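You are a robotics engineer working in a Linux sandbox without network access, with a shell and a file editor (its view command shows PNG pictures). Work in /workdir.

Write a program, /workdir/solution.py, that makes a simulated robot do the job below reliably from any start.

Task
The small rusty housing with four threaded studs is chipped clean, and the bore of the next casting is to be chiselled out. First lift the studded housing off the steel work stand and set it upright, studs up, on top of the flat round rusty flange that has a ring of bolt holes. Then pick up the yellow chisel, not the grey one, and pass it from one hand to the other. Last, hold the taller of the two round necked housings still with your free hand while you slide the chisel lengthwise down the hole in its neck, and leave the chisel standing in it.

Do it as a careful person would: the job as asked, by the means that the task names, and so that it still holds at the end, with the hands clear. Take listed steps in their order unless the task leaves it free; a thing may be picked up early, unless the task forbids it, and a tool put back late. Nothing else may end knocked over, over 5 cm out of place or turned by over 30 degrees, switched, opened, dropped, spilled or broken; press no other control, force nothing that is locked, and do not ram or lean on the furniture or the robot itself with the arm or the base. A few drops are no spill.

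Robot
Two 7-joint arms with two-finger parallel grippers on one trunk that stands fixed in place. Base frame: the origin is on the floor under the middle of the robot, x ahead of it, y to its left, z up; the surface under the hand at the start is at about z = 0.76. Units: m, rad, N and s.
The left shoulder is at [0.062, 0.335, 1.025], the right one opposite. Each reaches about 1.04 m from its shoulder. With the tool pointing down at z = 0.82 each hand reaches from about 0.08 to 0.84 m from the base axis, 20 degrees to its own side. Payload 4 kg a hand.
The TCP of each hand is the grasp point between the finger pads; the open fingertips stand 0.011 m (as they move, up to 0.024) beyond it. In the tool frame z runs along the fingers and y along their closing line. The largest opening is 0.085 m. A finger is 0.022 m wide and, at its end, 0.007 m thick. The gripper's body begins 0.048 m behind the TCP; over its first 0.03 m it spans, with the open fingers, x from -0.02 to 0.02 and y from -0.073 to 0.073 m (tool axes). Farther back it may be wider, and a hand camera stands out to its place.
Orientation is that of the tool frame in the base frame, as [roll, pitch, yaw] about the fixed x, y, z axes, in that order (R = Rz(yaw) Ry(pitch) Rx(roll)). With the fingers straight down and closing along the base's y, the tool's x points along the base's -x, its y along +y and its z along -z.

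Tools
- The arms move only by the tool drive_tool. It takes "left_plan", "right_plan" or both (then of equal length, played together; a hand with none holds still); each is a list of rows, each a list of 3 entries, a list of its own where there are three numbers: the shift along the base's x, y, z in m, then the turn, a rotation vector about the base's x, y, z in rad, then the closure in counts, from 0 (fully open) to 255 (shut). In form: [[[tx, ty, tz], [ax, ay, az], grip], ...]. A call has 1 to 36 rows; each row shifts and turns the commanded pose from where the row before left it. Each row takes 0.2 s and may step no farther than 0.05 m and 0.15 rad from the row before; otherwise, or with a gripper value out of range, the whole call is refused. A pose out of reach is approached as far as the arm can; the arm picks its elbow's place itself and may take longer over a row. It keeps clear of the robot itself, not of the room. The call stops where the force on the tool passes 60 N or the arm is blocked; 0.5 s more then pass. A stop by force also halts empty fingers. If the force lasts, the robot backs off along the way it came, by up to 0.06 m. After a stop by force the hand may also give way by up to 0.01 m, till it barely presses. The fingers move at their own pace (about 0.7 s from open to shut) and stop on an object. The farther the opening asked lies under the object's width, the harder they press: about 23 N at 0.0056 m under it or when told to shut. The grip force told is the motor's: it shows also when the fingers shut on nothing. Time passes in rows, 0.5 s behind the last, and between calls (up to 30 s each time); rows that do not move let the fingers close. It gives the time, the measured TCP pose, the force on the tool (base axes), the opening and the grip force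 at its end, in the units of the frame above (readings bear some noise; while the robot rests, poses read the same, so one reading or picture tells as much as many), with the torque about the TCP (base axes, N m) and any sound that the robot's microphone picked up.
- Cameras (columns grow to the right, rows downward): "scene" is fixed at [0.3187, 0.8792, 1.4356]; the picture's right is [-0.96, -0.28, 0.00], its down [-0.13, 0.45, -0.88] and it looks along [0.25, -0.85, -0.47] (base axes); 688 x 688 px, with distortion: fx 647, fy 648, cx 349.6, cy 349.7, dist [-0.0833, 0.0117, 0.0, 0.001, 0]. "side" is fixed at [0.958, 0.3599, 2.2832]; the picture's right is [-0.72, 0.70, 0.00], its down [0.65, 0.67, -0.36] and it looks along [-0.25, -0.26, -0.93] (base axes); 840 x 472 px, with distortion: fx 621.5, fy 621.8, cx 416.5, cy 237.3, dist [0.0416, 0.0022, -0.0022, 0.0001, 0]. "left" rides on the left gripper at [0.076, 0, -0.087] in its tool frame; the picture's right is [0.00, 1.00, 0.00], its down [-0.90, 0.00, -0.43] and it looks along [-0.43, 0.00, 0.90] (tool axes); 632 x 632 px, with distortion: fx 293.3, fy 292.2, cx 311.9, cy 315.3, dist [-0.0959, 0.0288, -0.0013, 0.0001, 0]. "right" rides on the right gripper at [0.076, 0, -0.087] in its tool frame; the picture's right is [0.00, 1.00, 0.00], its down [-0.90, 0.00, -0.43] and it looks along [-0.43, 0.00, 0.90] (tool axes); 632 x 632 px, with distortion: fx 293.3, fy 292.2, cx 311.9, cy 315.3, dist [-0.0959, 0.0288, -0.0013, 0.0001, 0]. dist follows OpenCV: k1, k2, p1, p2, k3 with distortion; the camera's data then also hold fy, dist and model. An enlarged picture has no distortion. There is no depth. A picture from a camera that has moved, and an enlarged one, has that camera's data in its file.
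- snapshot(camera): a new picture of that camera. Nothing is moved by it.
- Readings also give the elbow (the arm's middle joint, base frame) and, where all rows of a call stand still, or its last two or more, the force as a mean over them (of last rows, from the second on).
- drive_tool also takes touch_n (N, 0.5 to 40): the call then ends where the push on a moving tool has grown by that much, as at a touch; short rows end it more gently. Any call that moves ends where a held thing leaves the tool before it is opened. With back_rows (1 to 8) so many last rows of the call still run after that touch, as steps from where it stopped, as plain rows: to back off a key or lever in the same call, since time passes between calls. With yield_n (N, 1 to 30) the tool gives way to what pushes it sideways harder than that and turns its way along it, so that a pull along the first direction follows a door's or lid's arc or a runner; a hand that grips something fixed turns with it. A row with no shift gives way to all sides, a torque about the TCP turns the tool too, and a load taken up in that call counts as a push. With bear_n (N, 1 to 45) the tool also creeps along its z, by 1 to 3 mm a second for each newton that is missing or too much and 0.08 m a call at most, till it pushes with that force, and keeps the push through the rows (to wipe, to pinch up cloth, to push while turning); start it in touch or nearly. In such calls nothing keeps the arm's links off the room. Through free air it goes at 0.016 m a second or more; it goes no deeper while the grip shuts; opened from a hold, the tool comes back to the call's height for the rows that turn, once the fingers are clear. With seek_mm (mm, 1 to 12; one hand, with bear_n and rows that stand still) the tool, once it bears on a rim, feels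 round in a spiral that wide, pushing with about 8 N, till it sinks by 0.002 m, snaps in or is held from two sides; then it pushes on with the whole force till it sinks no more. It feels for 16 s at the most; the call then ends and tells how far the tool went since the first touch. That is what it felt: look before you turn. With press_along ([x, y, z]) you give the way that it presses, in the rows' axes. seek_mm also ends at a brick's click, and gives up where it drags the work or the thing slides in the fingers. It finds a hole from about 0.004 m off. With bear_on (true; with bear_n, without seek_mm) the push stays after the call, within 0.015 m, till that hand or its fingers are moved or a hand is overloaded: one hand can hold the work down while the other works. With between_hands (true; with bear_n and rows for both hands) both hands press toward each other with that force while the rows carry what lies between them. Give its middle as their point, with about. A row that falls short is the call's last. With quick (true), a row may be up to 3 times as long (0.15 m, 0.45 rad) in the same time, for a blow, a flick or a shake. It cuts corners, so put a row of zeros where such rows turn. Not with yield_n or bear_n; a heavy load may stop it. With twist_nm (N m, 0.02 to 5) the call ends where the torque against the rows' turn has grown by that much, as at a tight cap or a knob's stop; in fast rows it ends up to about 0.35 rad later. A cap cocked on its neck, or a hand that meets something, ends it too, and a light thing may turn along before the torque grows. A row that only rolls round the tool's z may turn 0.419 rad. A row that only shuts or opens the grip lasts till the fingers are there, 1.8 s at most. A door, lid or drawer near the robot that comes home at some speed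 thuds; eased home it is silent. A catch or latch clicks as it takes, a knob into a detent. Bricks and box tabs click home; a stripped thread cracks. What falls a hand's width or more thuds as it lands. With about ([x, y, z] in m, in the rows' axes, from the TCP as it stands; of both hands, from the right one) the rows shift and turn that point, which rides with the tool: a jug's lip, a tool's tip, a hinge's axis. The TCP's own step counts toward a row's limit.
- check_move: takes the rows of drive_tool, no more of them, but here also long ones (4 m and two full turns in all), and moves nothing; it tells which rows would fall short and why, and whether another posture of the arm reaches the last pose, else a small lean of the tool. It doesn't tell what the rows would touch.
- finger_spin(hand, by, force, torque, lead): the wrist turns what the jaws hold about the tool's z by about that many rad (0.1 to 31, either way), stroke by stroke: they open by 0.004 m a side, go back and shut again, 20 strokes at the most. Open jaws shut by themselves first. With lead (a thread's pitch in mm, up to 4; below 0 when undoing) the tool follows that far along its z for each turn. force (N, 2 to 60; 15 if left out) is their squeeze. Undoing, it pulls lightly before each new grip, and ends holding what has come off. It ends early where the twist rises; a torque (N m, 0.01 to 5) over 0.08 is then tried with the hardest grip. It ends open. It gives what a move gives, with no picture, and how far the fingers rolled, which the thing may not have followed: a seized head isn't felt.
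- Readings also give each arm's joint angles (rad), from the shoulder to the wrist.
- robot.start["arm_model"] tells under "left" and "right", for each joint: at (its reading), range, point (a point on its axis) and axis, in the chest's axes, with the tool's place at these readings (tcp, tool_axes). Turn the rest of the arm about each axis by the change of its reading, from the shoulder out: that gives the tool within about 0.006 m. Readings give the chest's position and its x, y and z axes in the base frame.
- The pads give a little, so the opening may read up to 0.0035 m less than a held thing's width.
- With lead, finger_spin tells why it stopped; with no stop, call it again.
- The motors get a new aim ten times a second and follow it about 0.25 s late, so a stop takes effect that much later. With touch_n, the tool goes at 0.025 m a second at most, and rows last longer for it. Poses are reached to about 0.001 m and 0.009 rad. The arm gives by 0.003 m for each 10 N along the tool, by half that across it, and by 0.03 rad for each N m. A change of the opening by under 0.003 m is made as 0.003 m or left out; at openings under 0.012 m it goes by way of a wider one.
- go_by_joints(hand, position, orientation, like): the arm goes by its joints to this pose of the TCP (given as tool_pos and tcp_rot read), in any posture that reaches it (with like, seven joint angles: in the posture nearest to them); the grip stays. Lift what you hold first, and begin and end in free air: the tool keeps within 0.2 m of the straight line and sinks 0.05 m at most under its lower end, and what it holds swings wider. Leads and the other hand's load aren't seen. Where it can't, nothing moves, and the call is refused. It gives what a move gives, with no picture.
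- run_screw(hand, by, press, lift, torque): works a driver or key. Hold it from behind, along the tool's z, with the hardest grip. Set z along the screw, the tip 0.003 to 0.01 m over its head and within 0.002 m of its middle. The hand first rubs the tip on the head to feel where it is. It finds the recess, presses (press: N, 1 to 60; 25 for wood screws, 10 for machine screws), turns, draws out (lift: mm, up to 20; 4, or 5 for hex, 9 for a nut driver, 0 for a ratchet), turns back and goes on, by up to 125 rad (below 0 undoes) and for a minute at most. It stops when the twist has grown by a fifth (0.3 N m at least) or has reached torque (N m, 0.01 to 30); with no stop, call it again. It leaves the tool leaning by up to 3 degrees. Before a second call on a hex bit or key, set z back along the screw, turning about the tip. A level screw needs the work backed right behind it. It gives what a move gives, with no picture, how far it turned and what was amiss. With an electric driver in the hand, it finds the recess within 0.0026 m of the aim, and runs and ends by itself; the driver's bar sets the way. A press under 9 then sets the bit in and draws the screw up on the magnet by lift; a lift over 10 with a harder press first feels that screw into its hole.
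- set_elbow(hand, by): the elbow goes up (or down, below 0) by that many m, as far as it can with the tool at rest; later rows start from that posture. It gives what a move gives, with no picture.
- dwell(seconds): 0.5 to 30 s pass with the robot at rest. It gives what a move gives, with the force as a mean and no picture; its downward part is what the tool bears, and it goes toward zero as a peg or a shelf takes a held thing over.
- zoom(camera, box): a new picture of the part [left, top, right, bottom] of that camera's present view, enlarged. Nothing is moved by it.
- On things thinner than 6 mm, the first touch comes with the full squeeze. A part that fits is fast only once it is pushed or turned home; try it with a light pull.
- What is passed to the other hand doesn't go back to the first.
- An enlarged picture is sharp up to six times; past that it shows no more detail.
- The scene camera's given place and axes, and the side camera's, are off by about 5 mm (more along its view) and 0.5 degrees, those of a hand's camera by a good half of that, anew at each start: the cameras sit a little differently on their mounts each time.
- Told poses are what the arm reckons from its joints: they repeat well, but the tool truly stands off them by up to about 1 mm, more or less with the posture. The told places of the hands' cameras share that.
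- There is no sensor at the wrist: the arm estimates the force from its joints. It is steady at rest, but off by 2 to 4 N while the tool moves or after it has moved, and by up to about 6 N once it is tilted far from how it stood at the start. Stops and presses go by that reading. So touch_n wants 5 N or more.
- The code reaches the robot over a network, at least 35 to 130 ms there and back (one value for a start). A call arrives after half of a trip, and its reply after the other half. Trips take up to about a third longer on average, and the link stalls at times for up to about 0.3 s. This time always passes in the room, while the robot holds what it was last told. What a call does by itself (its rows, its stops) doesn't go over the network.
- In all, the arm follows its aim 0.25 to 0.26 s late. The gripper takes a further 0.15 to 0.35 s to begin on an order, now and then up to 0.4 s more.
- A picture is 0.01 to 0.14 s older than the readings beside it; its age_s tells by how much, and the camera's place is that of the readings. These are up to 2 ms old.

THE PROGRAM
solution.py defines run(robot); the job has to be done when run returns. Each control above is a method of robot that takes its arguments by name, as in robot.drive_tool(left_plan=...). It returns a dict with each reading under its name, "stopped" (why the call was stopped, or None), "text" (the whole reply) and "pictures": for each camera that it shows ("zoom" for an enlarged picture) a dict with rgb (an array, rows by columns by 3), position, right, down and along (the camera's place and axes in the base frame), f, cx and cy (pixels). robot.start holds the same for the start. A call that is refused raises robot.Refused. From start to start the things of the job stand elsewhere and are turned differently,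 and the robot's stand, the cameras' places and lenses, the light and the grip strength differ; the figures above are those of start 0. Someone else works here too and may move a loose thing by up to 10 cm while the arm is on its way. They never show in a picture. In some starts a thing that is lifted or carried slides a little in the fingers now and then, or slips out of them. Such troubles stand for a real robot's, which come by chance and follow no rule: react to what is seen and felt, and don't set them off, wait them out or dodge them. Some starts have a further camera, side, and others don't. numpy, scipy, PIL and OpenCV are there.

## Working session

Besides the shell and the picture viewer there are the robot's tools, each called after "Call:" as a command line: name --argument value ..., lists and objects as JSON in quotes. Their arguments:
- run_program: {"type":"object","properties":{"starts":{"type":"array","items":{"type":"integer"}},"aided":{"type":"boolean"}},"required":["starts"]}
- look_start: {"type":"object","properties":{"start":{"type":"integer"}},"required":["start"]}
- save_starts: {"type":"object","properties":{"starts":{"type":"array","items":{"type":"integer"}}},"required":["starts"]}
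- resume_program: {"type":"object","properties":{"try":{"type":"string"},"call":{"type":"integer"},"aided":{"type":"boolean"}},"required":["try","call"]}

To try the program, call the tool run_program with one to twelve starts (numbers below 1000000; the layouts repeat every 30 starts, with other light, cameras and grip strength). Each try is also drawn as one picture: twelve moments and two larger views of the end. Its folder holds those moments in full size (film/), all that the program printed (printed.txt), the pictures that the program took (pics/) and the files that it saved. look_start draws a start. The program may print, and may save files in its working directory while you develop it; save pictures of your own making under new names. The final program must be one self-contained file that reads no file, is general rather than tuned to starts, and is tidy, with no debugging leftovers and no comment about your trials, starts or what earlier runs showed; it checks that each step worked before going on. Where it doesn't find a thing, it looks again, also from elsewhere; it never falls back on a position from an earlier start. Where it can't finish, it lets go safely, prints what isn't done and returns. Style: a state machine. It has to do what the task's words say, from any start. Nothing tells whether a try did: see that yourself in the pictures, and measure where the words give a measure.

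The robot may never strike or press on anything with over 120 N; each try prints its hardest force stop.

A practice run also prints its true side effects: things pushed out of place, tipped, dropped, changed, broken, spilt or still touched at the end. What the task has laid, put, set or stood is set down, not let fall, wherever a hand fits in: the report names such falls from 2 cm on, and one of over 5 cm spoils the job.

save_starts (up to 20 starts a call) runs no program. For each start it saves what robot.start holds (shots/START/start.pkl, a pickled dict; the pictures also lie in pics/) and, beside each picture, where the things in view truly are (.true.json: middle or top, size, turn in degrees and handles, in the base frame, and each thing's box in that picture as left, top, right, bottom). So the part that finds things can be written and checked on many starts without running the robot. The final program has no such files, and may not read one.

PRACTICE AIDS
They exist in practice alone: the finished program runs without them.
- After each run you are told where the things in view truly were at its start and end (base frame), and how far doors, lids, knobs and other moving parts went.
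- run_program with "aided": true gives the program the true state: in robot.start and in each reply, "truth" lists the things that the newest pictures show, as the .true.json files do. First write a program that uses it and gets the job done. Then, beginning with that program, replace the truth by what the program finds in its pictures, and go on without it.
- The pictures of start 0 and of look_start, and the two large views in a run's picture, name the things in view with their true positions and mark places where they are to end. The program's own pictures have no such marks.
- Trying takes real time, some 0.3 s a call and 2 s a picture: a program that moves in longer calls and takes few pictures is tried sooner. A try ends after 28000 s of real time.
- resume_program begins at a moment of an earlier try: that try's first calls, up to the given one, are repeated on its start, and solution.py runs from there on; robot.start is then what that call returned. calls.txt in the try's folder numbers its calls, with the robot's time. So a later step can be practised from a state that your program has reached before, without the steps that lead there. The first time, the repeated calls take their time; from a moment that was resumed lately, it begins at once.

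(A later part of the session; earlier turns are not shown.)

```bash
cd /workdir && cat src/d_robot.py
```

```text
# ---------------------------------------------------------------- what stands in the way

class Block(namedtuple("Block", "at az half_length half_width rounding low high")):
    """An upright prism with rounded corners: a cylinder, a slab or a lying rod."""

    def distance(self, points):
        local = np.abs((points - self.at) @ turn(UP * self.az))[..., :2]
        beside = np.linalg.norm(np.maximum(local - [self.half_length, self.half_width], 0), axis=-1) - self.rounding
        over = np.maximum(points[..., 2] - self.high, self.low - points[..., 2])
        return np.where((beside > 0) & (over > 0), np.hypot(beside, over), np.maximum(beside, over))


def cylinder(at, radius, high):
    return Block(at, 0.0, 0.0, 0.0, radius, TABLE, high)


def lying_rod(chisel):
    return Block(chisel.at, azimuth(chisel.R[:, 2]), CHISEL_LENGTH / 2, 0.0, 0.014, TABLE, TABLE + CHISEL_WIDTH)


TABLE_TOP = Block(np.zeros(3), 0.0, 2.0, 2.0, 0.0, 0.0, TABLE)


def gripper_balls(p, R, opening):
    """Balls that fill the hand and its wrist, as rows of x, y, z and radius."""
    half, tip = opening / 2, fingertip(opening)
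    balls = [(0, 0, -0.075, 0.028), (0.08, 0, -0.095, 0.028), (-0.033, 0, -0.095, 0.026)]
    balls += [(0, 0, z, 0.046) for z in np.linspace(-0.12, -WRIST_BACK, 5)]
    for side in (-1, 1):
        balls += [(x, side * (half + 0.004), tip - 0.005, 0.005) for x in (-0.007, 0.007)]
        balls += [(0, side * (half + 0.008), tip - 0.022, 0.01), (0, side * (half + 0.014), tip - 0.05, 0.016),
                  (0, side * (0.045 + 0.28 * half), -0.065, 0.018), (0.055, side * 0.025, -0.14, 0.025)]
    balls = np.array(balls)
    return np.column_stack([p + balls[:, :3] @ R.T, balls[:, 3]])


def clearance(blocks, balls, shifts):
    """The least gap between the balls and the blocks, for each of an array of shifts."""
    points = shifts[..., None, :] + balls[:, :3]
    return np.min([(block.distance(points) - balls[:, 3]).min(-1) for block in blocks], axis=0)


def hand_clearance(blocks, p, R, opening, way_in):
    """The least gap between the hand and the blocks, while it comes way_in along its z to the pose."""
    return clearance(blocks, gripper_balls(p, R, opening), -np.outer(np.linspace(0, way_in, 4), R[:, 2])).min()


# ---------------------------------------------------------------- the arms

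SWIVEL, ELBOW = 2, 3            # among an arm's seven joints


class Setback(Exception):
    """A step went wrong."""


class Refusal(Setback):
    """The robot would not make a move."""


class Chain:
    """An arm's kinematics, for choosing the posture in which it goes to a pose."""

    def __init__(self, start, side):
        model = start["arm_model"][side]
        base, chest = np.array(start["chest position"]), np.array(start["chest axes"]).T
        self.zero = np.array(model["at"])
        self.low, self.high = np.array(model["range"]).T
        self.points = np.array(model["point"]) @ chest.T + base
        self.axes = np.array([unit(chest @ axis) for axis in model["axis"]])
        self.tcp, self.tool = chest @ model["tcp"] + base, chest @ np.array(model["tool_axes"]).T
        self.shoulder = at_height(self.points[0], self.points[1, 2])

    def forward(self, joints):
        """The tool's pose and its Jacobian."""
        R, shift, points, spins = np.eye(3), np.zeros(3), [], []
        for point, axis, step in zip(self.points, self.axes, turn(self.axes * (joints - self.zero)[:, None])):
            points.append(R @ point + shift)
            spins.append(R @ axis)
            R, shift = R @ step, shift + R @ (point - step @ point)
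        p = R @ self.tcp + shift
        return p, R @ self.tool, np.hstack([np.cross(spins, p - np.array(points)), 0.3 * np.array(spins)]).T

    def solve(self, p, R, joints):
        """Joint angles for a pose, near to the given ones and with the same swivel of the elbow."""
        joints = np.array(joints, float)
        for _ in range(80):
            here, tool, jacobian = self.forward(joints)
            jacobian[:, SWIVEL] = 0
            miss = np.r_[p - here, 0.3 * turn_between(tool, R)]
            change = np.linalg.solve(jacobian.T @ jacobian + 3e-4 * np.eye(7), jacobian.T @ miss)
            joints += change / max(1, np.abs(change).max() / 0.3)
            joints[ELBOW] = np.clip(joints[ELBOW], 0.2, self.high[ELBOW])
        return joints

    def posture(self, p, R, swivel):
        """Joint angles for a pose, with the elbow on top or swung aside by swivel, and the wrist unwound."""
        pan = np.sign(self.axes[0, 2]) * azimuth(p - WRIST_BACK * R[:, 2] - self.shoulder)
        joints = self.solve(p, R, [pan, 0.6, swivel, 1.4, 0.0, 1.0, 0.0])
        flipped = joints * [1, 1, 1, 1, 1, -1, 1] + np.pi * np.array([0, 0, 0, 0, 1, 0, 1])
        best = min(wrap(joints), wrap(flipped), key=lambda q: 6 * (q[4] - swivel) ** 2 + q[6] ** 2)
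        return np.clip(best, self.low, self.high)

    def can_take(self, p, R):
        return length(self.forward(self.posture(p, R, 0.0))[0] - p) < 0.003


class Rig:
    """The link to the robot, with its latest readings. It notices when a hand has lost its load."""

    def __init__(self, robot):
        self.robot, self.readings = robot, dict(robot.start)
        self.lost_at = None
        self.arms = [Arm(self, side) for side in ("left", "right")]

    def call(self, control, **arguments):
        try:
            reply = getattr(self.robot, control)(**arguments)
        except self.robot.Refused as refusal:
            raise Refusal(f"{control} was refused: {refusal}") from refusal
        self.readings.update(reply)
        for arm in self.arms:
            if arm.load and not arm.load.fits(arm.opening):
                name, arm.load, self.lost_at = arm.load.name, None, arm.p
                raise Setback(f"the {name} slipped out of the {arm.side} hand")
        return reply


class Load(namedtuple("Load", "name at R")):
    """What a hand holds, and its pose in the tool frame."""

    def fits(self, opening):
        least, most = {"housing": (0.005, 0.02), "chisel": (0.016, 0.029)}[self.name]
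        return least < opening < most


class Arm:
    def __init__(self, rig, side):
        self.rig, self.side = rig, side
        self.chain = Chain(rig.readings, side)
        self.shoulder = self.chain.shoulder
        self.closure, self.load = 0, None
        self.lens = rig.readings["pictures"][side]
        self.camera_error = mount_error(self.lens, self.p, self.R)

    @property
    def p(self):
        return np.array(self.rig.readings[f"{self.side}_tool_pos"])

    @property
    def R(self):
        return Rotation.from_euler("xyz", self.rig.readings[f"{self.side}_tcp_rot"]).as_matrix()

    @property
    def opening(self):
        return self.rig.readings[f"{self.side}_gripper_width"]

    @property
    def joints(self):
        return np.array(self.rig.readings[f"{self.side}_joint angles"])

    def bearing(self, point):
        return azimuth(point - self.shoulder)

    def stretch(self, p, R):
        return length(p - WRIST_BACK * R[:, 2] - self.shoulder)

    def reaches(self, p, R):
        return 0.29 < self.stretch(p, R) < 0.72

    def has_room(self, p, R):
        """Whether the hand can back away from a pose without the elbow having to swing aside."""
        return self.stretch(p - 0.065 * R[:, 2], R) > 0.325

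    def within_reach(self, p, R):
        """The place p, shifted towards the shoulder or away from it as far as the arm needs."""
        shifts = np.outer(sorted(np.arange(-0.4, 0.2, 0.01), key=abs), heading(self.bearing(p - WRIST_BACK * R[:, 2])))
        return next((q for q in p + shifts if 0.3 < self.stretch(q, R) < 0.7), p)

    def drive(self, rows, **limits):
        for first in range(0, len(rows), 36):
            stopped = self.rig.call("drive_tool", **{f"{self.side}_plan": rows[first:first + 36]}, **limits)["stopped"]
            if stopped:
                return stopped
        return None

    def rows_to(self, p, R, step, spin):
        shift, twist = p - self.p, turn_between(self.R, self.R if R is None else R)
        count = max(1, int(np.ceil(max(length(shift) / step, length(twist) / spin))))
        return [[(shift / count).tolist(), (twist / count).tolist(), self.closure]] * count

    def move(self, p, R=None, step=0.04, spin=0.12):
        """Go straight to a pose through free air."""
        stopped = self.drive(self.rows_to(p, R, step, spin))
        if stopped:
            raise Setback(f"the {self.side} arm {stopped}")
        if length(self.p - p) > 0.003:
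            self.rig.call("dwell", seconds=0.6)

    def swing_to(self, p):
        """Go straight to a place, turning with the arm so that the wrist need not."""
        self.move(p, turn(UP * wrap(self.bearing(p) - self.bearing(self.p))) @ self.R, step=0.03)

    def feel(self, p, R=None, step=0.005, touch=8):
        """Go slowly towards a pose till the hand touches something; tells how far it stayed short."""
        self.drive(self.rows_to(p, R, step, 0.03), touch_n=touch)
        return length(self.p - p)

    def go_by_joints(self, p, R, like):
        stopped = self.rig.call("go_by_joints", hand=self.side, position=p.tolist(), like=like.tolist(),
                                orientation=Rotation.from_matrix(R).as_euler("xyz").tolist())["stopped"]
        if stopped:
            raise Setback(f"the {self.side} arm {stopped}")

    def jump(self, p, R, swivel=0.0):
        """Go to a pose in a posture chosen afresh; if need be by way of a plain one, or straight."""
        posture = self.chain.posture(p, R, swivel)
        try:
            return self.go_by_joints(p, R, posture)
        except Refusal:
            halfway = at_height((self.p + p) / 2, max(self.p[2], p[2]))
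            plain = aim(self.bearing(halfway), rad(65))
        try:
            self.go_by_joints(halfway, plain, self.chain.posture(halfway, plain, 0.0))
            self.go_by_joints(p, R, posture)
        except Refusal:
            self.move(p, R)
            if length(self.p - p) > 0.02 or length(turn_between(self.R, R)) > 0.1:
                raise

    def raise_elbow(self):
        """Swing the elbow back on top, in hops so short that the tool hardly leaves its pose."""
        p, R, joints = self.p, self.R, self.joints
        hops = int(abs(joints[SWIVEL]) / 0.45)
        for swivel in np.linspace(joints[SWIVEL], 0.0, hops + 1)[1:]:
            joints[SWIVEL] = swivel
            joints = self.chain.solve(p, R, joints)
            self.go_by_joints(p, R, np.clip(joints, self.chain.low, self.chain.high))

    def rise(self, height):
        if self.p[2] < height - 0.01:
            self.move(self.within_reach(at_height(self.p, height), self.R))

    def back_off(self, distance):
        self.move(self.p - distance * self.R[:, 2], step=0.02)

    def set_fingers(self, opening):
        self.load = None
        self.closure = int(round(255 * (1 - opening / FULL_OPENING)))
        self.drive([[[0, 0, 0], [0, 0, 0], self.closure]])

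    def grasp(self, name, thing, offset=0.0):
        """Shut the fingers on a thing, which they centre between them; tells whether they have it."""
        self.set_fingers(0.0)
        load = Load(name, (thing.at - self.p) @ self.R * [1, 0, 1] + offset * Y, self.R.T @ thing.R)
        self.load = load if load.fits(self.opening) else None
        return self.load is not None

    def held(self):
        """The pose of the load."""
        return self.p + self.R @ self.load.at, self.R @ self.load.R

    def note_load(self, seen):
        self.load = Load(self.load.name, (seen.at - self.p) @ self.R, self.R.T @ seen.R)

    def look(self, field=None):
        """A view from the hand's camera; with field (half width over distance), its enlarged middle."""
        if field:
            half, u, v = self.lens["f"] * field, self.lens["cx"], self.lens["cy"]
            box = [int(u - half), int(v - half), int(u + half), int(v + half)]
            picture = self.rig.call("zoom", camera=self.side, box=box)["pictures"]["zoom"]
        else:
            picture = self.rig.call("snapshot", camera=self.side)["pictures"][self.side]
        picture = dict(picture, position=picture["position"] + self.R @ self.camera_error)
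        return View(picture, [hull for arm in self.rig.arms for hull in gripper_hulls(arm.p, arm.R, arm.opening)])

    def look_from(self, eye, target, radius=None):
        """Take the camera to eye, or as near as the arm gets with ease, and look at target."""
        eye, az = np.clip(eye, [0.3, -0.42, TABLE], [1.0, 0.55, 1.4]), self.bearing(target)
        outward = heading(self.bearing(eye))
        out = (eye - self.shoulder) @ outward
        for distance in np.arange(max(out, 0.4), 0.39, -0.02):
            place = eye + (distance - out) * outward
            p, R = view_pose(place, target, az)
            if self.stretch(p, R) < 0.7:
                break
        self.jump(p, R)
        return self.look(radius and radius / length(target - place))
```

```bash
cd /workdir && cat src/a_geometry.py src/b_vision.py
```

```text
"""Set the studded housing on the flange, pass the yellow chisel from hand to hand and
stand it in the bore of the taller necked housing while the free hand holds that still."""
from collections import Counter, namedtuple

import cv2
import numpy as np
from scipy.spatial.transform import Rotation

rad = np.radians
X, Y, UP = np.eye(3)
TABLE = 0.76
WORK_LOW, WORK_HIGH = np.array([0.26, -0.65, TABLE]), np.array([1.05, 0.65, TABLE])
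ROLLING_ROOM = 0.3              # a dropped chisel may end up this far to the left of the work

# The gripper, in its tool frame.
FULL_OPENING = 0.085
WRIST_BACK = 0.31
CAMERA_AT = np.array([0.076, 0.0, -0.087])
CAMERA_DIP = 0.444

# The sizes of the things.
RING_RADIUS, RING_BORE, RING_THICKNESS = 0.0515, 0.0285, 0.007
HOUSING_HEIGHT = 0.0535         # from its foot to the face that carries the studs
FLANGE_RADIUS, FLANGE_BORE, FLANGE_HEIGHT = 0.071, 0.035, 0.030
NECK_RADIUS, NECK_BORE, CASTING_RADIUS, CASTING_FOOT = 0.0305, 0.020, 0.068, 0.040
CHISEL_LENGTH, CHISEL_WIDTH = 0.196, 0.022
STAND_HALF, STAND_HEIGHT = 0.139, 0.195


# ---------------------------------------------------------------- geometry

def unit(v):
    v = np.asarray(v, float)
    return v / np.linalg.norm(v)


def length(v):
    return float(np.linalg.norm(v))


def wrap(angle):
    return (angle + np.pi) % (2 * np.pi) - np.pi


def azimuth(v):
    return float(np.arctan2(v[1], v[0]))


def heading(az):
    return np.array([np.cos(az), np.sin(az), 0.0])


def at_height(point, z):
    return np.array([point[0], point[1], z])


def angle_between(a, b):
    return float(np.arccos(np.clip(unit(a) @ unit(b), -1, 1)))


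def turn(rotation_vector):
    return Rotation.from_rotvec(rotation_vector).as_matrix()


def turn_between(before, after):
    return Rotation.from_matrix(after @ before.T).as_rotvec()


def turn_onto(a, b):
    """The shortest turn that takes direction a to direction b."""
    return turn(unit(np.cross(a, b) + 1e-12) * angle_between(a, b))


def axes(z, y):
    """The frame with this z axis whose y axis lies nearest to y."""
    z = unit(z)
    y = unit(y - z * (y @ z))
    return np.column_stack([np.cross(y, z), y, z])


def aim(az, dip, roll=0.0):
    """The tool pointing towards az and dip under the level; without roll its camera is on top."""
    return turn(UP * az) @ turn(Y * dip) @ axes(X, -Y) @ turn(UP * roll)


def view_pose(eye, target, az):
    """The tool pose that puts its camera at eye, looking at target, with the picture's top towards az."""
    R = axes(np.subtract(target, eye), heading(az - np.pi / 2)) @ turn(Y * CAMERA_DIP)
    return eye - R @ CAMERA_AT, R


def grid(*ranges):
    return np.stack(np.meshgrid(*ranges, indexing="ij"), -1).reshape(-1, len(ranges))


def fingertip(opening):
    """How far the fingertips stand beyond the TCP."""
    return 0.024 - 0.013 * (opening / FULL_OPENING) ** 3


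# ---------------------------------------------------------------- pictures

EDGE, YELLOW, RUST, GREY, DARK, SEEN = range(6)


def gripper_hulls(p, R, opening):
    """Convex parts, as corner points, that together cover a gripper."""
    def slab(half_x, y0, y1, z):
        return grid([-half_x, half_x], [y0, y1], [z])

    half = opening / 2
    tip = fingertip(opening) + 0.002
    parts = [np.vstack([slab(0.021, -0.04, 0.04, -0.052), slab(0.04, -0.04, 0.04, -0.082)])]
    for side in (-1, 1):
        pad = slab(0.012, side * (half - 0.001), side * (half + 0.011), tip - 0.036)
        parts.append(np.vstack([pad, pad + 0.036 * UP]))
        parts.append(np.vstack([slab(0.016, side * (half - 0.001), side * (half + 0.02), tip - 0.044),
                                slab(0.021, side * 0.004, side * 0.075, -0.075), pad]))
    return [p + part @ R.T for part in parts]


class View:
    """A picture freed of distortion, as maps of edges and colours; the grippers are blanked out."""

    def __init__(self, picture, hulls=()):
        self.eye = np.array(picture["position"], float)
        self.axes = np.array([picture["right"], picture["down"], picture["along"]], float)
        self.f = float(picture["f"])
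        self.middle = np.array([picture["cx"], picture["cy"]], np.float32)
        rgb = np.ascontiguousarray(picture["rgb"])
        if picture.get("dist") is not None:
            ideal = np.array([[self.f, 0, self.middle[0]], [0, self.f, self.middle[1]], [0, 0, 1]])
            real = ideal.copy()
            real[1, 1] = picture.get("fy", self.f)
            rgb = cv2.undistort(rgb, real, np.array(picture["dist"], float), None, ideal)
        self.rgb = rgb
        clear = np.ones(rgb.shape[:2], np.uint8)
        for hull in hulls:
            seen = (hull - self.eye) @ self.axes.T
            if seen[:, 2].min() > 0.005:
                cv2.fillConvexPoly(clear, cv2.convexHull(self.pixels(seen).astype(np.int32)), 0)
        sharp = cv2.GaussianBlur(self.measure(rgb) * clear[..., None], (0, 0), 0.5)
        self.pyramid = [sharp, cv2.GaussianBlur(sharp, (0, 0), 0.87)]
        for _ in range(5):
            self.pyramid.append(cv2.GaussianBlur(cv2.pyrDown(self.pyramid[-1]), (0, 0), 0.6))

    @staticmethod
    def measure(rgb):
        """Per pixel: the edge direction as a doubled angle, and how yellow, rusty, grey and dark it is."""
        def ramp(value, low, high):
            return np.clip((value - low) / (high - low), 0, 1)

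        colour = cv2.GaussianBlur(rgb.astype(np.float32), (0, 0), 0.9)
        du, dv = (cv2.Sobel(np.sqrt(colour + 10), -1, *order, scale=1 / 8) for order in ((1, 0), (0, 1)))
        uu, vv, uv = (du * du).mean(-1), (dv * dv).mean(-1), (du * dv).mean(-1)
        strength = uu + vv + 0.06
        red, green, blue = cv2.split(colour)
        top = colour.max(-1)
        yellow = ramp((green - blue) / (top + 5), 0.34, 0.44)
        rust = ramp((red - green) / (top + 10), 0.14, 0.26) * (1 - yellow)
        grey = ramp((top - colour.min(-1)) / (top + 10), 0.40, 0.22)
        dark = ramp(top / np.percentile(top, 90), 0.45, 0.20)
        return np.dstack([(vv - uu) / strength, -2 * uv / strength, yellow, rust, grey, dark, np.ones_like(top)])

    def pixels(self, seen):
        return seen[..., :2] / np.maximum(seen[..., 2:], 1e-3) * self.f + self.middle

    def level(self, blur, near):
        """The level of the pyramid that is smeared by about blur metres for a thing at near."""
        return int(np.clip(round(np.log2(self.f * blur / length(near - self.eye))) + 1, 0, len(self.pyramid) - 1))

    def read(self, level, seen):
        """The values of the maps at a two-dimensional array of points given in the camera's axes."""
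        where = np.clip(self.pixels(seen) / 2 ** max(level - 1, 0), -9, 9999).astype(np.float32)
        return cv2.remap(self.pyramid[level], where, None, cv2.INTER_LINEAR)

    def colour(self, channel, points, blur):
        """How much of a colour lies at each point, and whether this view shows the point at all."""
        parts = np.array_split((points - self.eye) @ self.axes.T, len(points) // 30000 + 1)
        return np.array([np.concatenate([self.read(level, part[None])[0, :, kind + 1] for part in parts])
                         for level, kind in ((self.level(blur, points.mean(0)), channel), (0, SEEN))])


# ---------------------------------------------------------------- models

Found = namedtuple("Found", "at R score")


class Model:
    """Samples on a thing's outline and faces, each with the edge or colour expected there.

    A sample has a place, the direction of its edge, a sideways offset as seen from the camera
    (the outline of a rod), a facing (it is hidden when that points away) and a weight.
    """

    def __init__(self, *groups):
        table = np.vstack(groups).astype(np.float32)
        self.place, self.along, self.facing = table[:, 0:3], table[:, 3:6], table[:, 6:9]
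        self.offset = table[:, 9]
        self.weight = table[:, 10:]

    def score(self, view, at, R, blur):
        """How well each of many poses agrees with the view."""
        level = view.level(blur, at.mean(0))
        total = []
        for first in range(0, len(at), 500):
            frame = (view.axes @ R[first:first + 500]).transpose(0, 2, 1).astype(np.float32)
            shift = ((at[first:first + 500] - view.eye) @ view.axes.T).astype(np.float32)
            seen, along = self.place @ frame + shift[:, None], self.along @ frame
            side = np.cross(along, seen)
            values = view.read(level, seen + side * (self.offset / np.sqrt((side * side).sum(-1) + 1e-12))[..., None])
            du, dv = side[..., 1], -side[..., 0]
            values[..., 1] = (values[..., 0] * (du * du - dv * dv) + values[..., 1] * 2 * du * dv) / (du * du + dv * dv + 1e-12)
            shown = ((self.facing @ frame) * seen).sum(-1) <= 0
            total.append(((values[..., 1:] * self.weight).sum(-1) * shown).sum(-1))
        return np.concatenate(total)


def samples(place, along, facing, offset, channel, weight, par=0.0):
    """Rows for a Model. A sample that is in sight counts against it when it reads less than par."""
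    weights = weight / len(place) * (np.eye(6)[channel] - par * np.eye(6)[SEEN])
    columns = [place, along, facing, np.reshape(offset, (-1, 1)), weights]
    return np.hstack([np.broadcast_to(c, (len(place), np.shape(c)[-1])) for c in columns])


def circle(radius, z, channel, weight, count=24, facing=0):
    out = np.array([heading(a) for a in np.arange(count) * 2 * np.pi / count])
    return samples(out * radius + z * UP, np.cross(UP, out), out * facing, 0.0, channel, weight)


def rod(heights, offsets, channel, weight, middle=(0, 0), par=0.0):
    table = grid([middle[0]], [middle[1]], heights, offsets)
    return samples(table[:, :3], UP, np.zeros(3), table[:, 3], channel, weight, par)


def edge(start, end, weight, count=10):
    return samples(np.linspace(start, end, count + 2)[1:-1], unit(np.subtract(end, start)), np.zeros(3), 0.0, EDGE, weight)


def agreement(model, views, at, R, blur):
    return sum(model.score(view, at, R, blur) for view in views)


def refine(model, views, at, R, freedom, blurs):
    """Climb to the best pose nearby. The rows of freedom are the likely steps, as shift and turn.

    The score that comes back is the mean over the two views that agree best.
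    """
    random = np.random.default_rng(0)
    count = len(freedom)
    mean, spread = np.zeros(count), np.eye(count)
    for blur in blurs:
        spread = spread + np.eye(count) * (0.5 * blur / blurs[0]) ** 2
        for _ in range(4):
            trials = random.multivariate_normal(mean, spread, 50 * count)
            steps = trials @ freedom
            scores = agreement(model, views, at + steps[:, :3], turn(steps[:, 3:]) @ R, blur)
            best = trials[np.argsort(-scores)[:6 * count]]
            spread = 0.3 * spread + 0.7 * (best - mean).T @ (best - mean) / len(best)
            mean = best.mean(0)
    step = mean @ freedom
    at, R = at + step[:3], turn(step[3:]) @ R
    scores = sorted(float(model.score(view, at[None], R[None], blurs[-1])[0]) for view in views)
    return Found(at, R, float(np.mean(scores[-2:])))


def freedom(shifts, shift, turns=(), angle=0.0):
    none = np.zeros(3)
    return np.array([np.r_[shift * v, none] for v in shifts] + [np.r_[none, angle * v] for v in turns])
```

```bash
cd /workdir && cat src/c_things.py; cat dev/probe.py; cat lg
```

```text
# The studded housing, from the middle of its upper face; x points through a window between two ribs.
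STUDS = [0.040 * heading(rad(a))[:2] for a in (45, 135, 225, 315)]
RING = Model(circle(RING_RADIUS, 0, EDGE, 1.0), circle(RING_BORE, 0, EDGE, 0.7, 16),
             circle(0.012, 0, DARK, 0.2, 4), circle(0.04, 0, DARK, -0.2, 8))
HOUSING = Model(
    circle(RING_RADIUS, 0, EDGE, 1.0, 48), circle(RING_BORE, 0, EDGE, 0.6, 32),
    circle(RING_RADIUS, -RING_THICKNESS, EDGE, 0.6, 32, facing=1),
    circle(0.054, RING_THICKNESS - HOUSING_HEIGHT, EDGE, 0.5, 32, facing=1),
    circle(0.054, -HOUSING_HEIGHT, EDGE, 0.5, 32, facing=1),
    *[rod(np.linspace(0.005, 0.02, 5), [-0.0036, 0.0036], EDGE, 0.2, stud) for stud in STUDS],
    *[rod(np.linspace(0.006, 0.021, 5), [0], GREY, 0.2, stud) for stud in STUDS])

# The flange, from the middle of its upper face.
FLANGE = Model(
    circle(FLANGE_RADIUS, 0, EDGE, 1.0, 40), circle(FLANGE_BORE, 0, EDGE, 0.8),
    circle(FLANGE_RADIUS, -FLANGE_HEIGHT, EDGE, 0.5, facing=1),
    circle(0.043, 0, RUST, 0.3, 12), circle(0.065, 0, RUST, 0.3, 12), circle(0.015, 0, RUST, -0.5, 8),
    circle(0.043, 0, DARK, -0.3, 12), circle(0.09, -FLANGE_HEIGHT, RUST, -0.3, 12))

# A necked housing, from the middle of the mouth of its bore.
MOUTH = Model(
    circle(NECK_BORE, 0, EDGE, 1.0), circle(NECK_RADIUS, 0, EDGE, 0.6),
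    circle(0.013, 0, DARK, 0.8, 8), circle(0.022, 0, GREY, 0.4, 12), circle(0.025, 0, DARK, -0.8, 12),
    circle(0.04, -0.04, RUST, 0.4, 8))

# The chisel, from its middle; z points to the cutting edge, and the paint is worn off most of the blade.
ACROSS, CORE, OUTLINE = [-0.007, -0.0035, 0, 0.0035, 0.007], [-0.003, 0, 0.003], [-0.0115, 0.0115]
CHISEL = Model(
    rod(np.linspace(-0.086, 0.042, 24), ACROSS, YELLOW, 3.6, par=0.3),
    rod([-0.086, -0.082, -0.078], ACROSS, YELLOW, 0.6, par=0.3),
    rod([0.054, 0.062, 0.07], ACROSS, YELLOW, -0.6),
    rod([0.076, 0.08, 0.084], ACROSS, YELLOW, 0.9, par=0.1),
    rod([-0.092, -0.096], ACROSS, YELLOW, -0.5),
    rod([-0.092, -0.096], ACROSS, GREY, 0.3),
    rod([-0.14, -0.13, -0.12, -0.112, -0.104, 0.105, 0.12, 0.135], CORE, YELLOW, -3.5),
    rod(np.linspace(-0.09, 0.09, 18), [-0.016, 0.016], YELLOW, -2.0),
    rod(np.linspace(-0.096, 0.04, 20), OUTLINE, EDGE, 0.8, par=0.2),
    rod([-0.135, -0.125, -0.115, -0.105], OUTLINE, EDGE, -0.5),
    rod([-0.1, -0.091, -0.089], ACROSS, EDGE, -0.7))


def stand_edges(out):
    """The edges of one side of the work stand, from the middle of its top."""
    middle, half = out * STAND_HALF, np.cross(UP, out) * STAND_HALF
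    return [edge(middle - half, middle + half, 0.5, 14),
            edge(middle + half - 0.03 * UP, middle + half - STAND_HEIGHT * UP, 0.15, 6),
            samples(np.linspace(0.9 * middle - 0.9 * half, 0.9 * middle + 0.9 * half, 6), UP, np.zeros(3), 0.0, RUST, 0.1, 0.5)]


STAND = Model(*[part for out in (X, Y, -X, -Y) for part in stand_edges(out)])


def pad_edges(side):
    """The edges of a fully open finger pad that its own camera sees, in the tool frame."""
    face, inner, outer = side * 0.043, side * 0.0457, side * 0.051
    top, bottom, root, tip = 0.0093, -0.0106, -0.026, 0.011
    return [edge([top, inner, root], [top, inner, tip], 1.0), edge([top, outer, root], [top, outer, tip], 0.8),
            edge([top, inner, root], [top, outer, root], 0.5, 5), edge([top, face, tip], [top, outer, tip], 0.5, 5),
            edge([bottom, face, root], [bottom, face, tip], 1.0), edge([top, face, tip], [bottom, face, tip], 0.6)]


PADS = Model(*pad_edges(-1), *pad_edges(1))


# ---------------------------------------------------------------- finding the things

def lattice(low, high, step):
    return grid(*[np.arange(a, b + step / 2, step) for a, b in zip(low, high)])


def away_from(places, others):
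    for other in others:
        places = places[np.linalg.norm((places - other)[:, :2], axis=1) > 0.1]
    return places


def coloured(views, places, channel, blur, least, seen_by=1):
    """Those places that enough views show, and show in this colour."""
    amount, shown = sum(view.colour(channel, places, blur) for view in views)
    return places[(shown > seen_by - 0.5) & (amount > least * shown)]


def candidates(model, views, places, turns, blur, count, apart):
    """The best few poses among all places in all turns, at least apart from each other."""
    at, R = np.repeat(places, len(turns), axis=0), np.tile(turns, (len(places), 1, 1))
    scores = agreement(model, views, at, R, blur) if len(at) else np.zeros(0)
    picked = []
    while len(at) and len(picked) < count:
        best = scores.argmax()
        picked.append((at[best], R[best]))
        far = np.linalg.norm(at - at[best], axis=1) > apart
        at, R, scores = at[far], R[far], scores[far]
    return picked


def best_of(finds, least):
    best = max(finds, key=lambda found: found.score, default=None)
    return best if best and best.score >= least else None


def leanings(*rings):
    """Upright, and count ways of leaning by each angle."""
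    return np.array([np.eye(3)] + [turn(heading(2 * np.pi * k / count) * angle)
                                   for angle, count in rings for k in range(count)])


def mount_error(picture, p, R):
    """How far a hand's camera sits off its told place, in the tool frame: the open pads show it."""
    views = [View(picture)]
    (at, _), = candidates(PADS, views, p + lattice([-0.009] * 3, [0.009] * 3, 0.001), R[None], 0.0005, 1, 1)
    pads = refine(PADS, views, at, R, freedom((X, Y, UP), 0.001), (0.0005, 0.0002))
    return (p - pads.at) @ R if pads.score > 4 else np.zeros(3)


def fit_housing(views, at, R):
    """The whole pose of the studded housing, given its upper ring roughly."""
    ring = refine(RING, views, at, R, freedom((X, Y, UP), 0.008, (X, Y), 0.2), (0.004, 0.002))
    turns = ring.R @ turn(np.outer(rad(np.arange(0, 90, 3)), UP))
    (at, R), = candidates(HOUSING, views, ring.at[None], turns, 0.002, 1, 1)
    return refine(HOUSING, views, at, R, freedom((X, Y, UP), 0.003, (X, Y, UP), 0.06), (0.002, 0.001, 0.0005))


def find_housing(views, low, high, tries, least, others=()):
    """The studded housing, studs up, with its upper face in a box."""
    places = coloured(views, away_from(lattice(low, high, 0.01), others), RUST, 0.015, 0.35, 2)
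    fits = [fit_housing(views, at, R) for at, R in candidates(RING, views, places, leanings((0.45, 8)), 0.004, tries, 0.025)]
    return best_of([fit for fit in fits if length(fit.at - np.clip(fit.at, low, high)) < 0.015
                    and angle_between(fit.R[:, 2], UP) < rad(35)], least)


def find_raised_housing(views):
    return find_housing(views, WORK_LOW + (STAND_HEIGHT + 0.03) * UP, WORK_HIGH + (STAND_HEIGHT + 0.17) * UP, 8, 1.6)


def find_fallen_housing(views, others):
    low, high = WORK_LOW + HOUSING_HEIGHT * UP, WORK_HIGH + (HOUSING_HEIGHT + FLANGE_HEIGHT) * UP
    return find_housing(views, low, high, 10, 1.2, others)


def find_stand(views, near):
    middle = at_height(near, TABLE + STAND_HEIGHT)
    places = middle + lattice([-0.14, -0.14, 0], [0.14, 0.14, 0], 0.01)
    starts = candidates(STAND, views, places, turn(np.outer(rad(np.arange(0, 90, 4)), UP)), 0.006, 3, 0.03)
    loose = freedom((X, Y), 0.008, (UP,), 0.04)
    return best_of([refine(STAND, views, at, R, loose, (0.004, 0.002)) for at, R in starts], 0.5)


def find_flange(views, low, high, least, others=()):
    places = away_from(lattice(at_height(low, TABLE + FLANGE_HEIGHT), at_height(high, TABLE + FLANGE_HEIGHT), 0.008), others)
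    starts = candidates(FLANGE, views, coloured(views, places, RUST, 0.04, 0.15), leanings(), 0.005, 3, 0.03)
    loose = freedom((X, Y), 0.006)
    return best_of([refine(FLANGE, views, at, R, loose, (0.004, 0.002, 0.001)) for at, R in starts], least)


def find_mouths(views, low, high, least):
    """The mouths of necked housings in a box, the clearest first."""
    places = coloured(views, lattice(low, high, 0.008), DARK, 0.008, 0.25, min(2, len(views)))
    loose = freedom((X, Y, UP) if high[2] > low[2] else (X, Y), 0.005)
    finds = [refine(MOUTH, views, at, R, loose, (0.003, 0.0015, 0.0008))
             for at, R in candidates(MOUTH, views, places, leanings(), 0.004, 6, 0.05)]
    mouths = []
    for found in sorted(finds, key=lambda found: -found.score):
        if found.score > least and all(length((found.at - other.at)[:2]) > 0.1 for other in mouths):
            mouths.append(found)
    return mouths


def fit_chisel(views, at, R, shifts, turns):
    """The chisel near a pose: first its line, then where along it and which way round it lies."""
    at, R, _ = refine(CHISEL, views, at, R, freedom(shifts, 0.008, turns, 0.1), (0.005, 0.0025))
    places = at + np.outer(np.arange(-0.1, 0.1, 0.002), R[:, 2])
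    finds = []
    for way in (R, R @ turn(X * np.pi)):
        (start, _), = candidates(CHISEL, views, places, way[None], 0.0015, 1, 1)
        finds.append(refine(CHISEL, views, start, way, freedom(shifts, 0.002, turns, 0.02), (0.0015, 0.001)))
    return best_of(finds, -np.inf)


def rod_starts(views, places, directions, seen_by):
    places = coloured(views, places, YELLOW, 0.012, 0.15, seen_by)
    return candidates(CHISEL, views, places, np.array([turn_onto(UP, d) for d in directions]), 0.006, 2, 0.05)


def chisel_points(chisel):
    return chisel.at + np.outer(np.linspace(-0.5, 0.5, 15) * CHISEL_LENGTH, chisel.R[:, 2])


def chisel_gap(chisel, blocks):
    return min(block.distance(chisel_points(chisel)).min() for block in blocks) - CHISEL_WIDTH / 2


def find_flat_chisel(views):
    lying = UP * CHISEL_WIDTH / 2
    level = [heading(a) for a in rad(np.arange(0, 360, 12))]
    starts = rod_starts(views, lattice(WORK_LOW + lying, WORK_HIGH + ROLLING_ROOM * Y + lying, 0.01), level, 1)
    return best_of([fit_chisel(views, at, R, (X, Y), (UP,)) for at, R in starts], 1.6)


def find_propped_chisel(views, blocks):
    """The chisel at any slope, resting on one of the blocks."""
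    places = lattice(WORK_LOW + UP * CHISEL_WIDTH / 2, WORK_HIGH + 0.11 * UP, 0.012)
    places = places[np.min([block.distance(places) for block in blocks], axis=0) < 0.1]
    sloping = [turn(UP * az) @ turn(Y * slope) @ X for az, slope in rad(grid(np.arange(0, 360, 15), np.arange(-80, 81, 20)))]
    fits = [fit_chisel(views, at, R, (X, Y, UP), R.T[:2]) for at, R in rod_starts(views, places, sloping, 2)]
    return best_of([fit for fit in fits
                    if chisel_gap(fit, blocks) < 0.015 and chisel_points(fit)[:, 2].min() > TABLE - 0.003], 1.8)


def find_standing_chisel(views, mouths):
    """The chisel standing edge down in one of the bores."""
    loose, finds = freedom((X, Y), 0.005, (X, Y), 0.08), []
    for mouth in mouths:
        found = refine(CHISEL, views, at_height(mouth.at, TABLE + CHISEL_LENGTH / 2), turn(X * np.pi), loose, (0.004, 0.002, 0.001))
        if length((found.at - mouth.at)[:2]) < NECK_RADIUS and angle_between(found.R[:, 2], -UP) < rad(25):
            finds.append(found)
    return best_of(finds, 0.6)


def find_loose_chisel(views, blocks):
    """The chisel wherever it has come to rest; it counts as lying flat unless the views clearly say otherwise."""
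    flat, propped = find_flat_chisel(views), find_propped_chisel(views, blocks)
    if not (flat and propped):
        return flat or propped
    flat_fit, propped_fit = agreement(CHISEL, views, np.array([flat.at, propped.at]), np.array([flat.R, propped.R]), 0.001)
    return propped if propped_fit > 1.1 * flat_fit else flat


def refind_chisel(views, known):
    """The chisel at the height and slope that it had, wherever it has gone within a hand's length."""
    places = known.at + lattice([-0.13, -0.13, 0], [0.13, 0.13, 0], 0.008)
    directions = turn(np.outer(rad(np.arange(0, 360, 10)), UP)) @ known.R[:, 2]
    return best_of([fit_chisel(views, at, R, (X, Y), (UP,)) for at, R in rod_starts(views, places, directions, 1)], 1.5)


def find_held_chisel(views, grip, frame, either_way):
    """The chisel running through the point grip, leaning about the y axis of frame and slid along its length."""
    ways = (0.0, np.pi)[:1 + either_way]
    lean, slide, way = grid(rad(np.arange(-60, 61, 3)), np.arange(-0.1, 0.101, 0.004), ways).T
    leaning = frame @ turn(np.outer(lean, Y))
    at, R = grip + slide[:, None] * leaning[:, :, 2], leaning @ turn(np.outer(way, Y))
    scores, loose = agreement(CHISEL, views, at, R, 0.003), freedom(frame.T[::2], 0.003, frame.T[1:2], 0.03)
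    starts = [np.where(way == each, scores, -np.inf).argmax() for each in ways]
    return best_of([refine(CHISEL, views, at[start], R[start], loose, (0.002, 0.001)) for start in starts], 0.5)


def chisel_still_there(views, known):
    """Half hidden between the fingers, the chisel counts as unmoved unless it clearly fits better elsewhere."""
    now = refine(CHISEL, views, known.at, known.R, freedom((X, Y), 0.001, (UP,), 0.01), (0.0015, 0.001))
    best = refind_chisel(views, known)
    now = best if best and now.score < 0.6 * best.score else now
    shift = (now.at - known.at) @ known.R
    return (now.score > 0.7 and length(shift[:2]) < 0.008 and abs(shift[2]) < 0.025
            and angle_between(now.R[:, 2], known.R[:, 2]) < rad(10))


# ======== development instrumentation
import pickle as _pickle, time as _time
_say = print
def _log(*a):
    with open('log.txt', 'a') as f: _say(*a, file=f)
def print(*a):
    _say(_S['t'], *[str(x)[:150] for x in a]); _log('PRINT', *a)
_S = dict(t=0.0, truth={}, state='', n=0, job=None)
np.set_printoptions(precision=3, suppress=True, linewidth=200)
def _true(key):
    L = [t for n, t in _S['truth'].items() if key in n and 'centre' in t]
    return f"{L[0]['centre']} y{L[0]['yaw']} t{L[0]['tilt']}" if L else ''
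_call = Rig.call
def _logged_call(self, control, **kw):
    reply = None; _S['n'] += 1
    class Spy:
        Refused = self.robot.Refused
        def __getattr__(s, name):
            def f(**k):
                nonlocal reply
                reply = getattr(real, name)(**k); return reply
            return f
    real, self.robot = self.robot, Spy()
    try: return _call(self, control, **kw)
    finally:
        self.robot = real
        if reply is not None:
            L = self.readings; _S['t'] = L['time_s']
            for t in reply.get('truth') or []: _S['truth'][t['name']] = t
            h = kw.get('hand') or kw.get('camera') or ('left' if 'left_plan' in kw else 'right')
            if control in ('snapshot', 'zoom'):
                pic = dict(next(iter(reply['pictures'].values()))); pic['rgb'] = cv2.imencode('.png', pic['rgb'])[1]
                arm = [a for a in self.arms if a.side == h][0]; pic['position'] = pic['position'] + arm.R @ arm.camera_error
                with open('shots.pkl', 'ab') as f:
                    _pickle.dump(dict(tag=_S['state'], cam=h, pic=pic, fixed=True, call=_S['n'], truth=dict(_S['truth']), read={k: v for k, v in L.items() if k not in ('pictures', 'text', 'truth', 'arm_model')}), f)
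                _log(f"#{_S['n']} {L['time_s']:.1f} {control} {h}")
            else:
                extra = 'OUT-OF-REACH' if 'out of reach' in reply['text'] else ''
                extra += ' HEARD ' + reply['text'].split('heard')[1][:20] if 'heard' in reply['text'] else ''
                rows = kw.get(h + '_plan'); what = control[:5] + (f"[{len(rows)}]" if rows else '') + (' touch' if 'touch_n' in kw else '')
                _log(f"#{_S['n']} {L['time_s']:.1f} {what} {h} {np.round(L[h + '_tool_pos'], 3).tolist()} F{L[h + '_force']} w{L[h + '_gripper_width']} q{np.round(L[h + '_joint angles'], 1).tolist()} e{np.round(L[h + '_elbow'], 2).tolist()} {extra} {(reply['stopped'] or '')[:75]}")
                if 'OUT' in extra and control != 'set_elbow': _say(L['time_s'], 'OUT OF REACH', _S['state'])
Rig.call = _logged_call
def _show(f):
    if f is None: return 'None'
    if isinstance(f, list): return ' ; '.join(_show(x) for x in f)
    if isinstance(f, Found): return f"{f.at} z{f.R[:, 2].round(2)} s{f.score:.2f}"
    return str(f)
def _wrap(name, key):
    g = globals()[name]
    def w(*a, **k):
        t = _time.process_time(); r = g(*a, **k); _log(f"   {name} -> {_show(r)} | true {_true(key)} ({_time.process_time() - t:.1f}s)"); return r
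    globals()[name] = w
for _n, _k in dict(find_housing='studded', find_stand='stand', find_flange='flange', find_mouths='tall bearing', find_loose_chisel='yellow', find_standing_chisel='yellow', find_flat_chisel='yellow', find_propped_chisel='yellow', refind_chisel='yellow', chisel_still_there='yellow', mount_error='none').items(): _wrap(_n, _k)
def _wrap_method(name):
    g = getattr(Job, name); static = isinstance(Job.__dict__[name], staticmethod)
    def w(self, *a, **k):
        _S['job'] = self
        if name in _STATES: _S['state'] = name; _log('==', name); _S['path'].append(name)
        r = g(*a, **k) if static else g(self, *a, **k)
        if name not in _STATES: _log(f"   {name} -> {r} held {[(a.held()[0], a.held()[1][:, 2].round(2), 'in tool', a.load.at, a.load.R[:, 2].round(2)) for a in self.rig.arms if a.load]} | true {_true('studded' if 'housing' in name else 'yellow')}")
        return r
    setattr(Job, name, w)
_S['path'] = []
_STATES = 'survey search_housing grip_housing lift_housing set_housing check_housing find_chisel grip_chisel move_chisel_clear raise_chisel inspect_chisel pass_chisel hold_casting insert_chisel let_go check_chisel draw_chisel_out recover give_up'.split()
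for _n in _STATES + ['sight_chisel', 'chisel_beside_mouth']: _wrap_method(_n)
_refine = refine
def refine(model, *a):
    r = _refine(model, *a)
    if model is CHISEL and sys._getframe(1).f_code.co_name == 'draw_chisel_out': _log('   refine upright', _show(r), '| true', _true('yellow'))
    if model is HOUSING and sys._getframe(1).f_code.co_name in ('sight_housing', 'grip_housing'): _log('   refine housing', _show(r))
    return r
import sys
_run = run
def run(robot):
    try: _run(robot)
    finally:
        rep = {k: v for k, v in Counter(_S['path']).items() if v > 1}
        if rep: _say('repeats', rep)
#!/bin/sh
# lg RUN FROMPATTERN [N]  : compact log from the first line that matches
awk -v p="$2" 'f||$0~p{f=1;print}' /workdir/runs/$1/log.txt | sed -E 's/ e\[[^]]*\]//; s/array//g; s/stopped in row ([0-9]+) \([a-z]+ hand\): the force on the tool.*/TOUCH\1/; s/\([0-9.]+s\)$//; s/, /,/g' | { if [ -z "$Q" ]; then sed -E 's/ q\[[^]]*\]//'; else cat; fi; } | grep -v 'snapshot\|zoom' | head -${3:-60} | cut -c1-230
```

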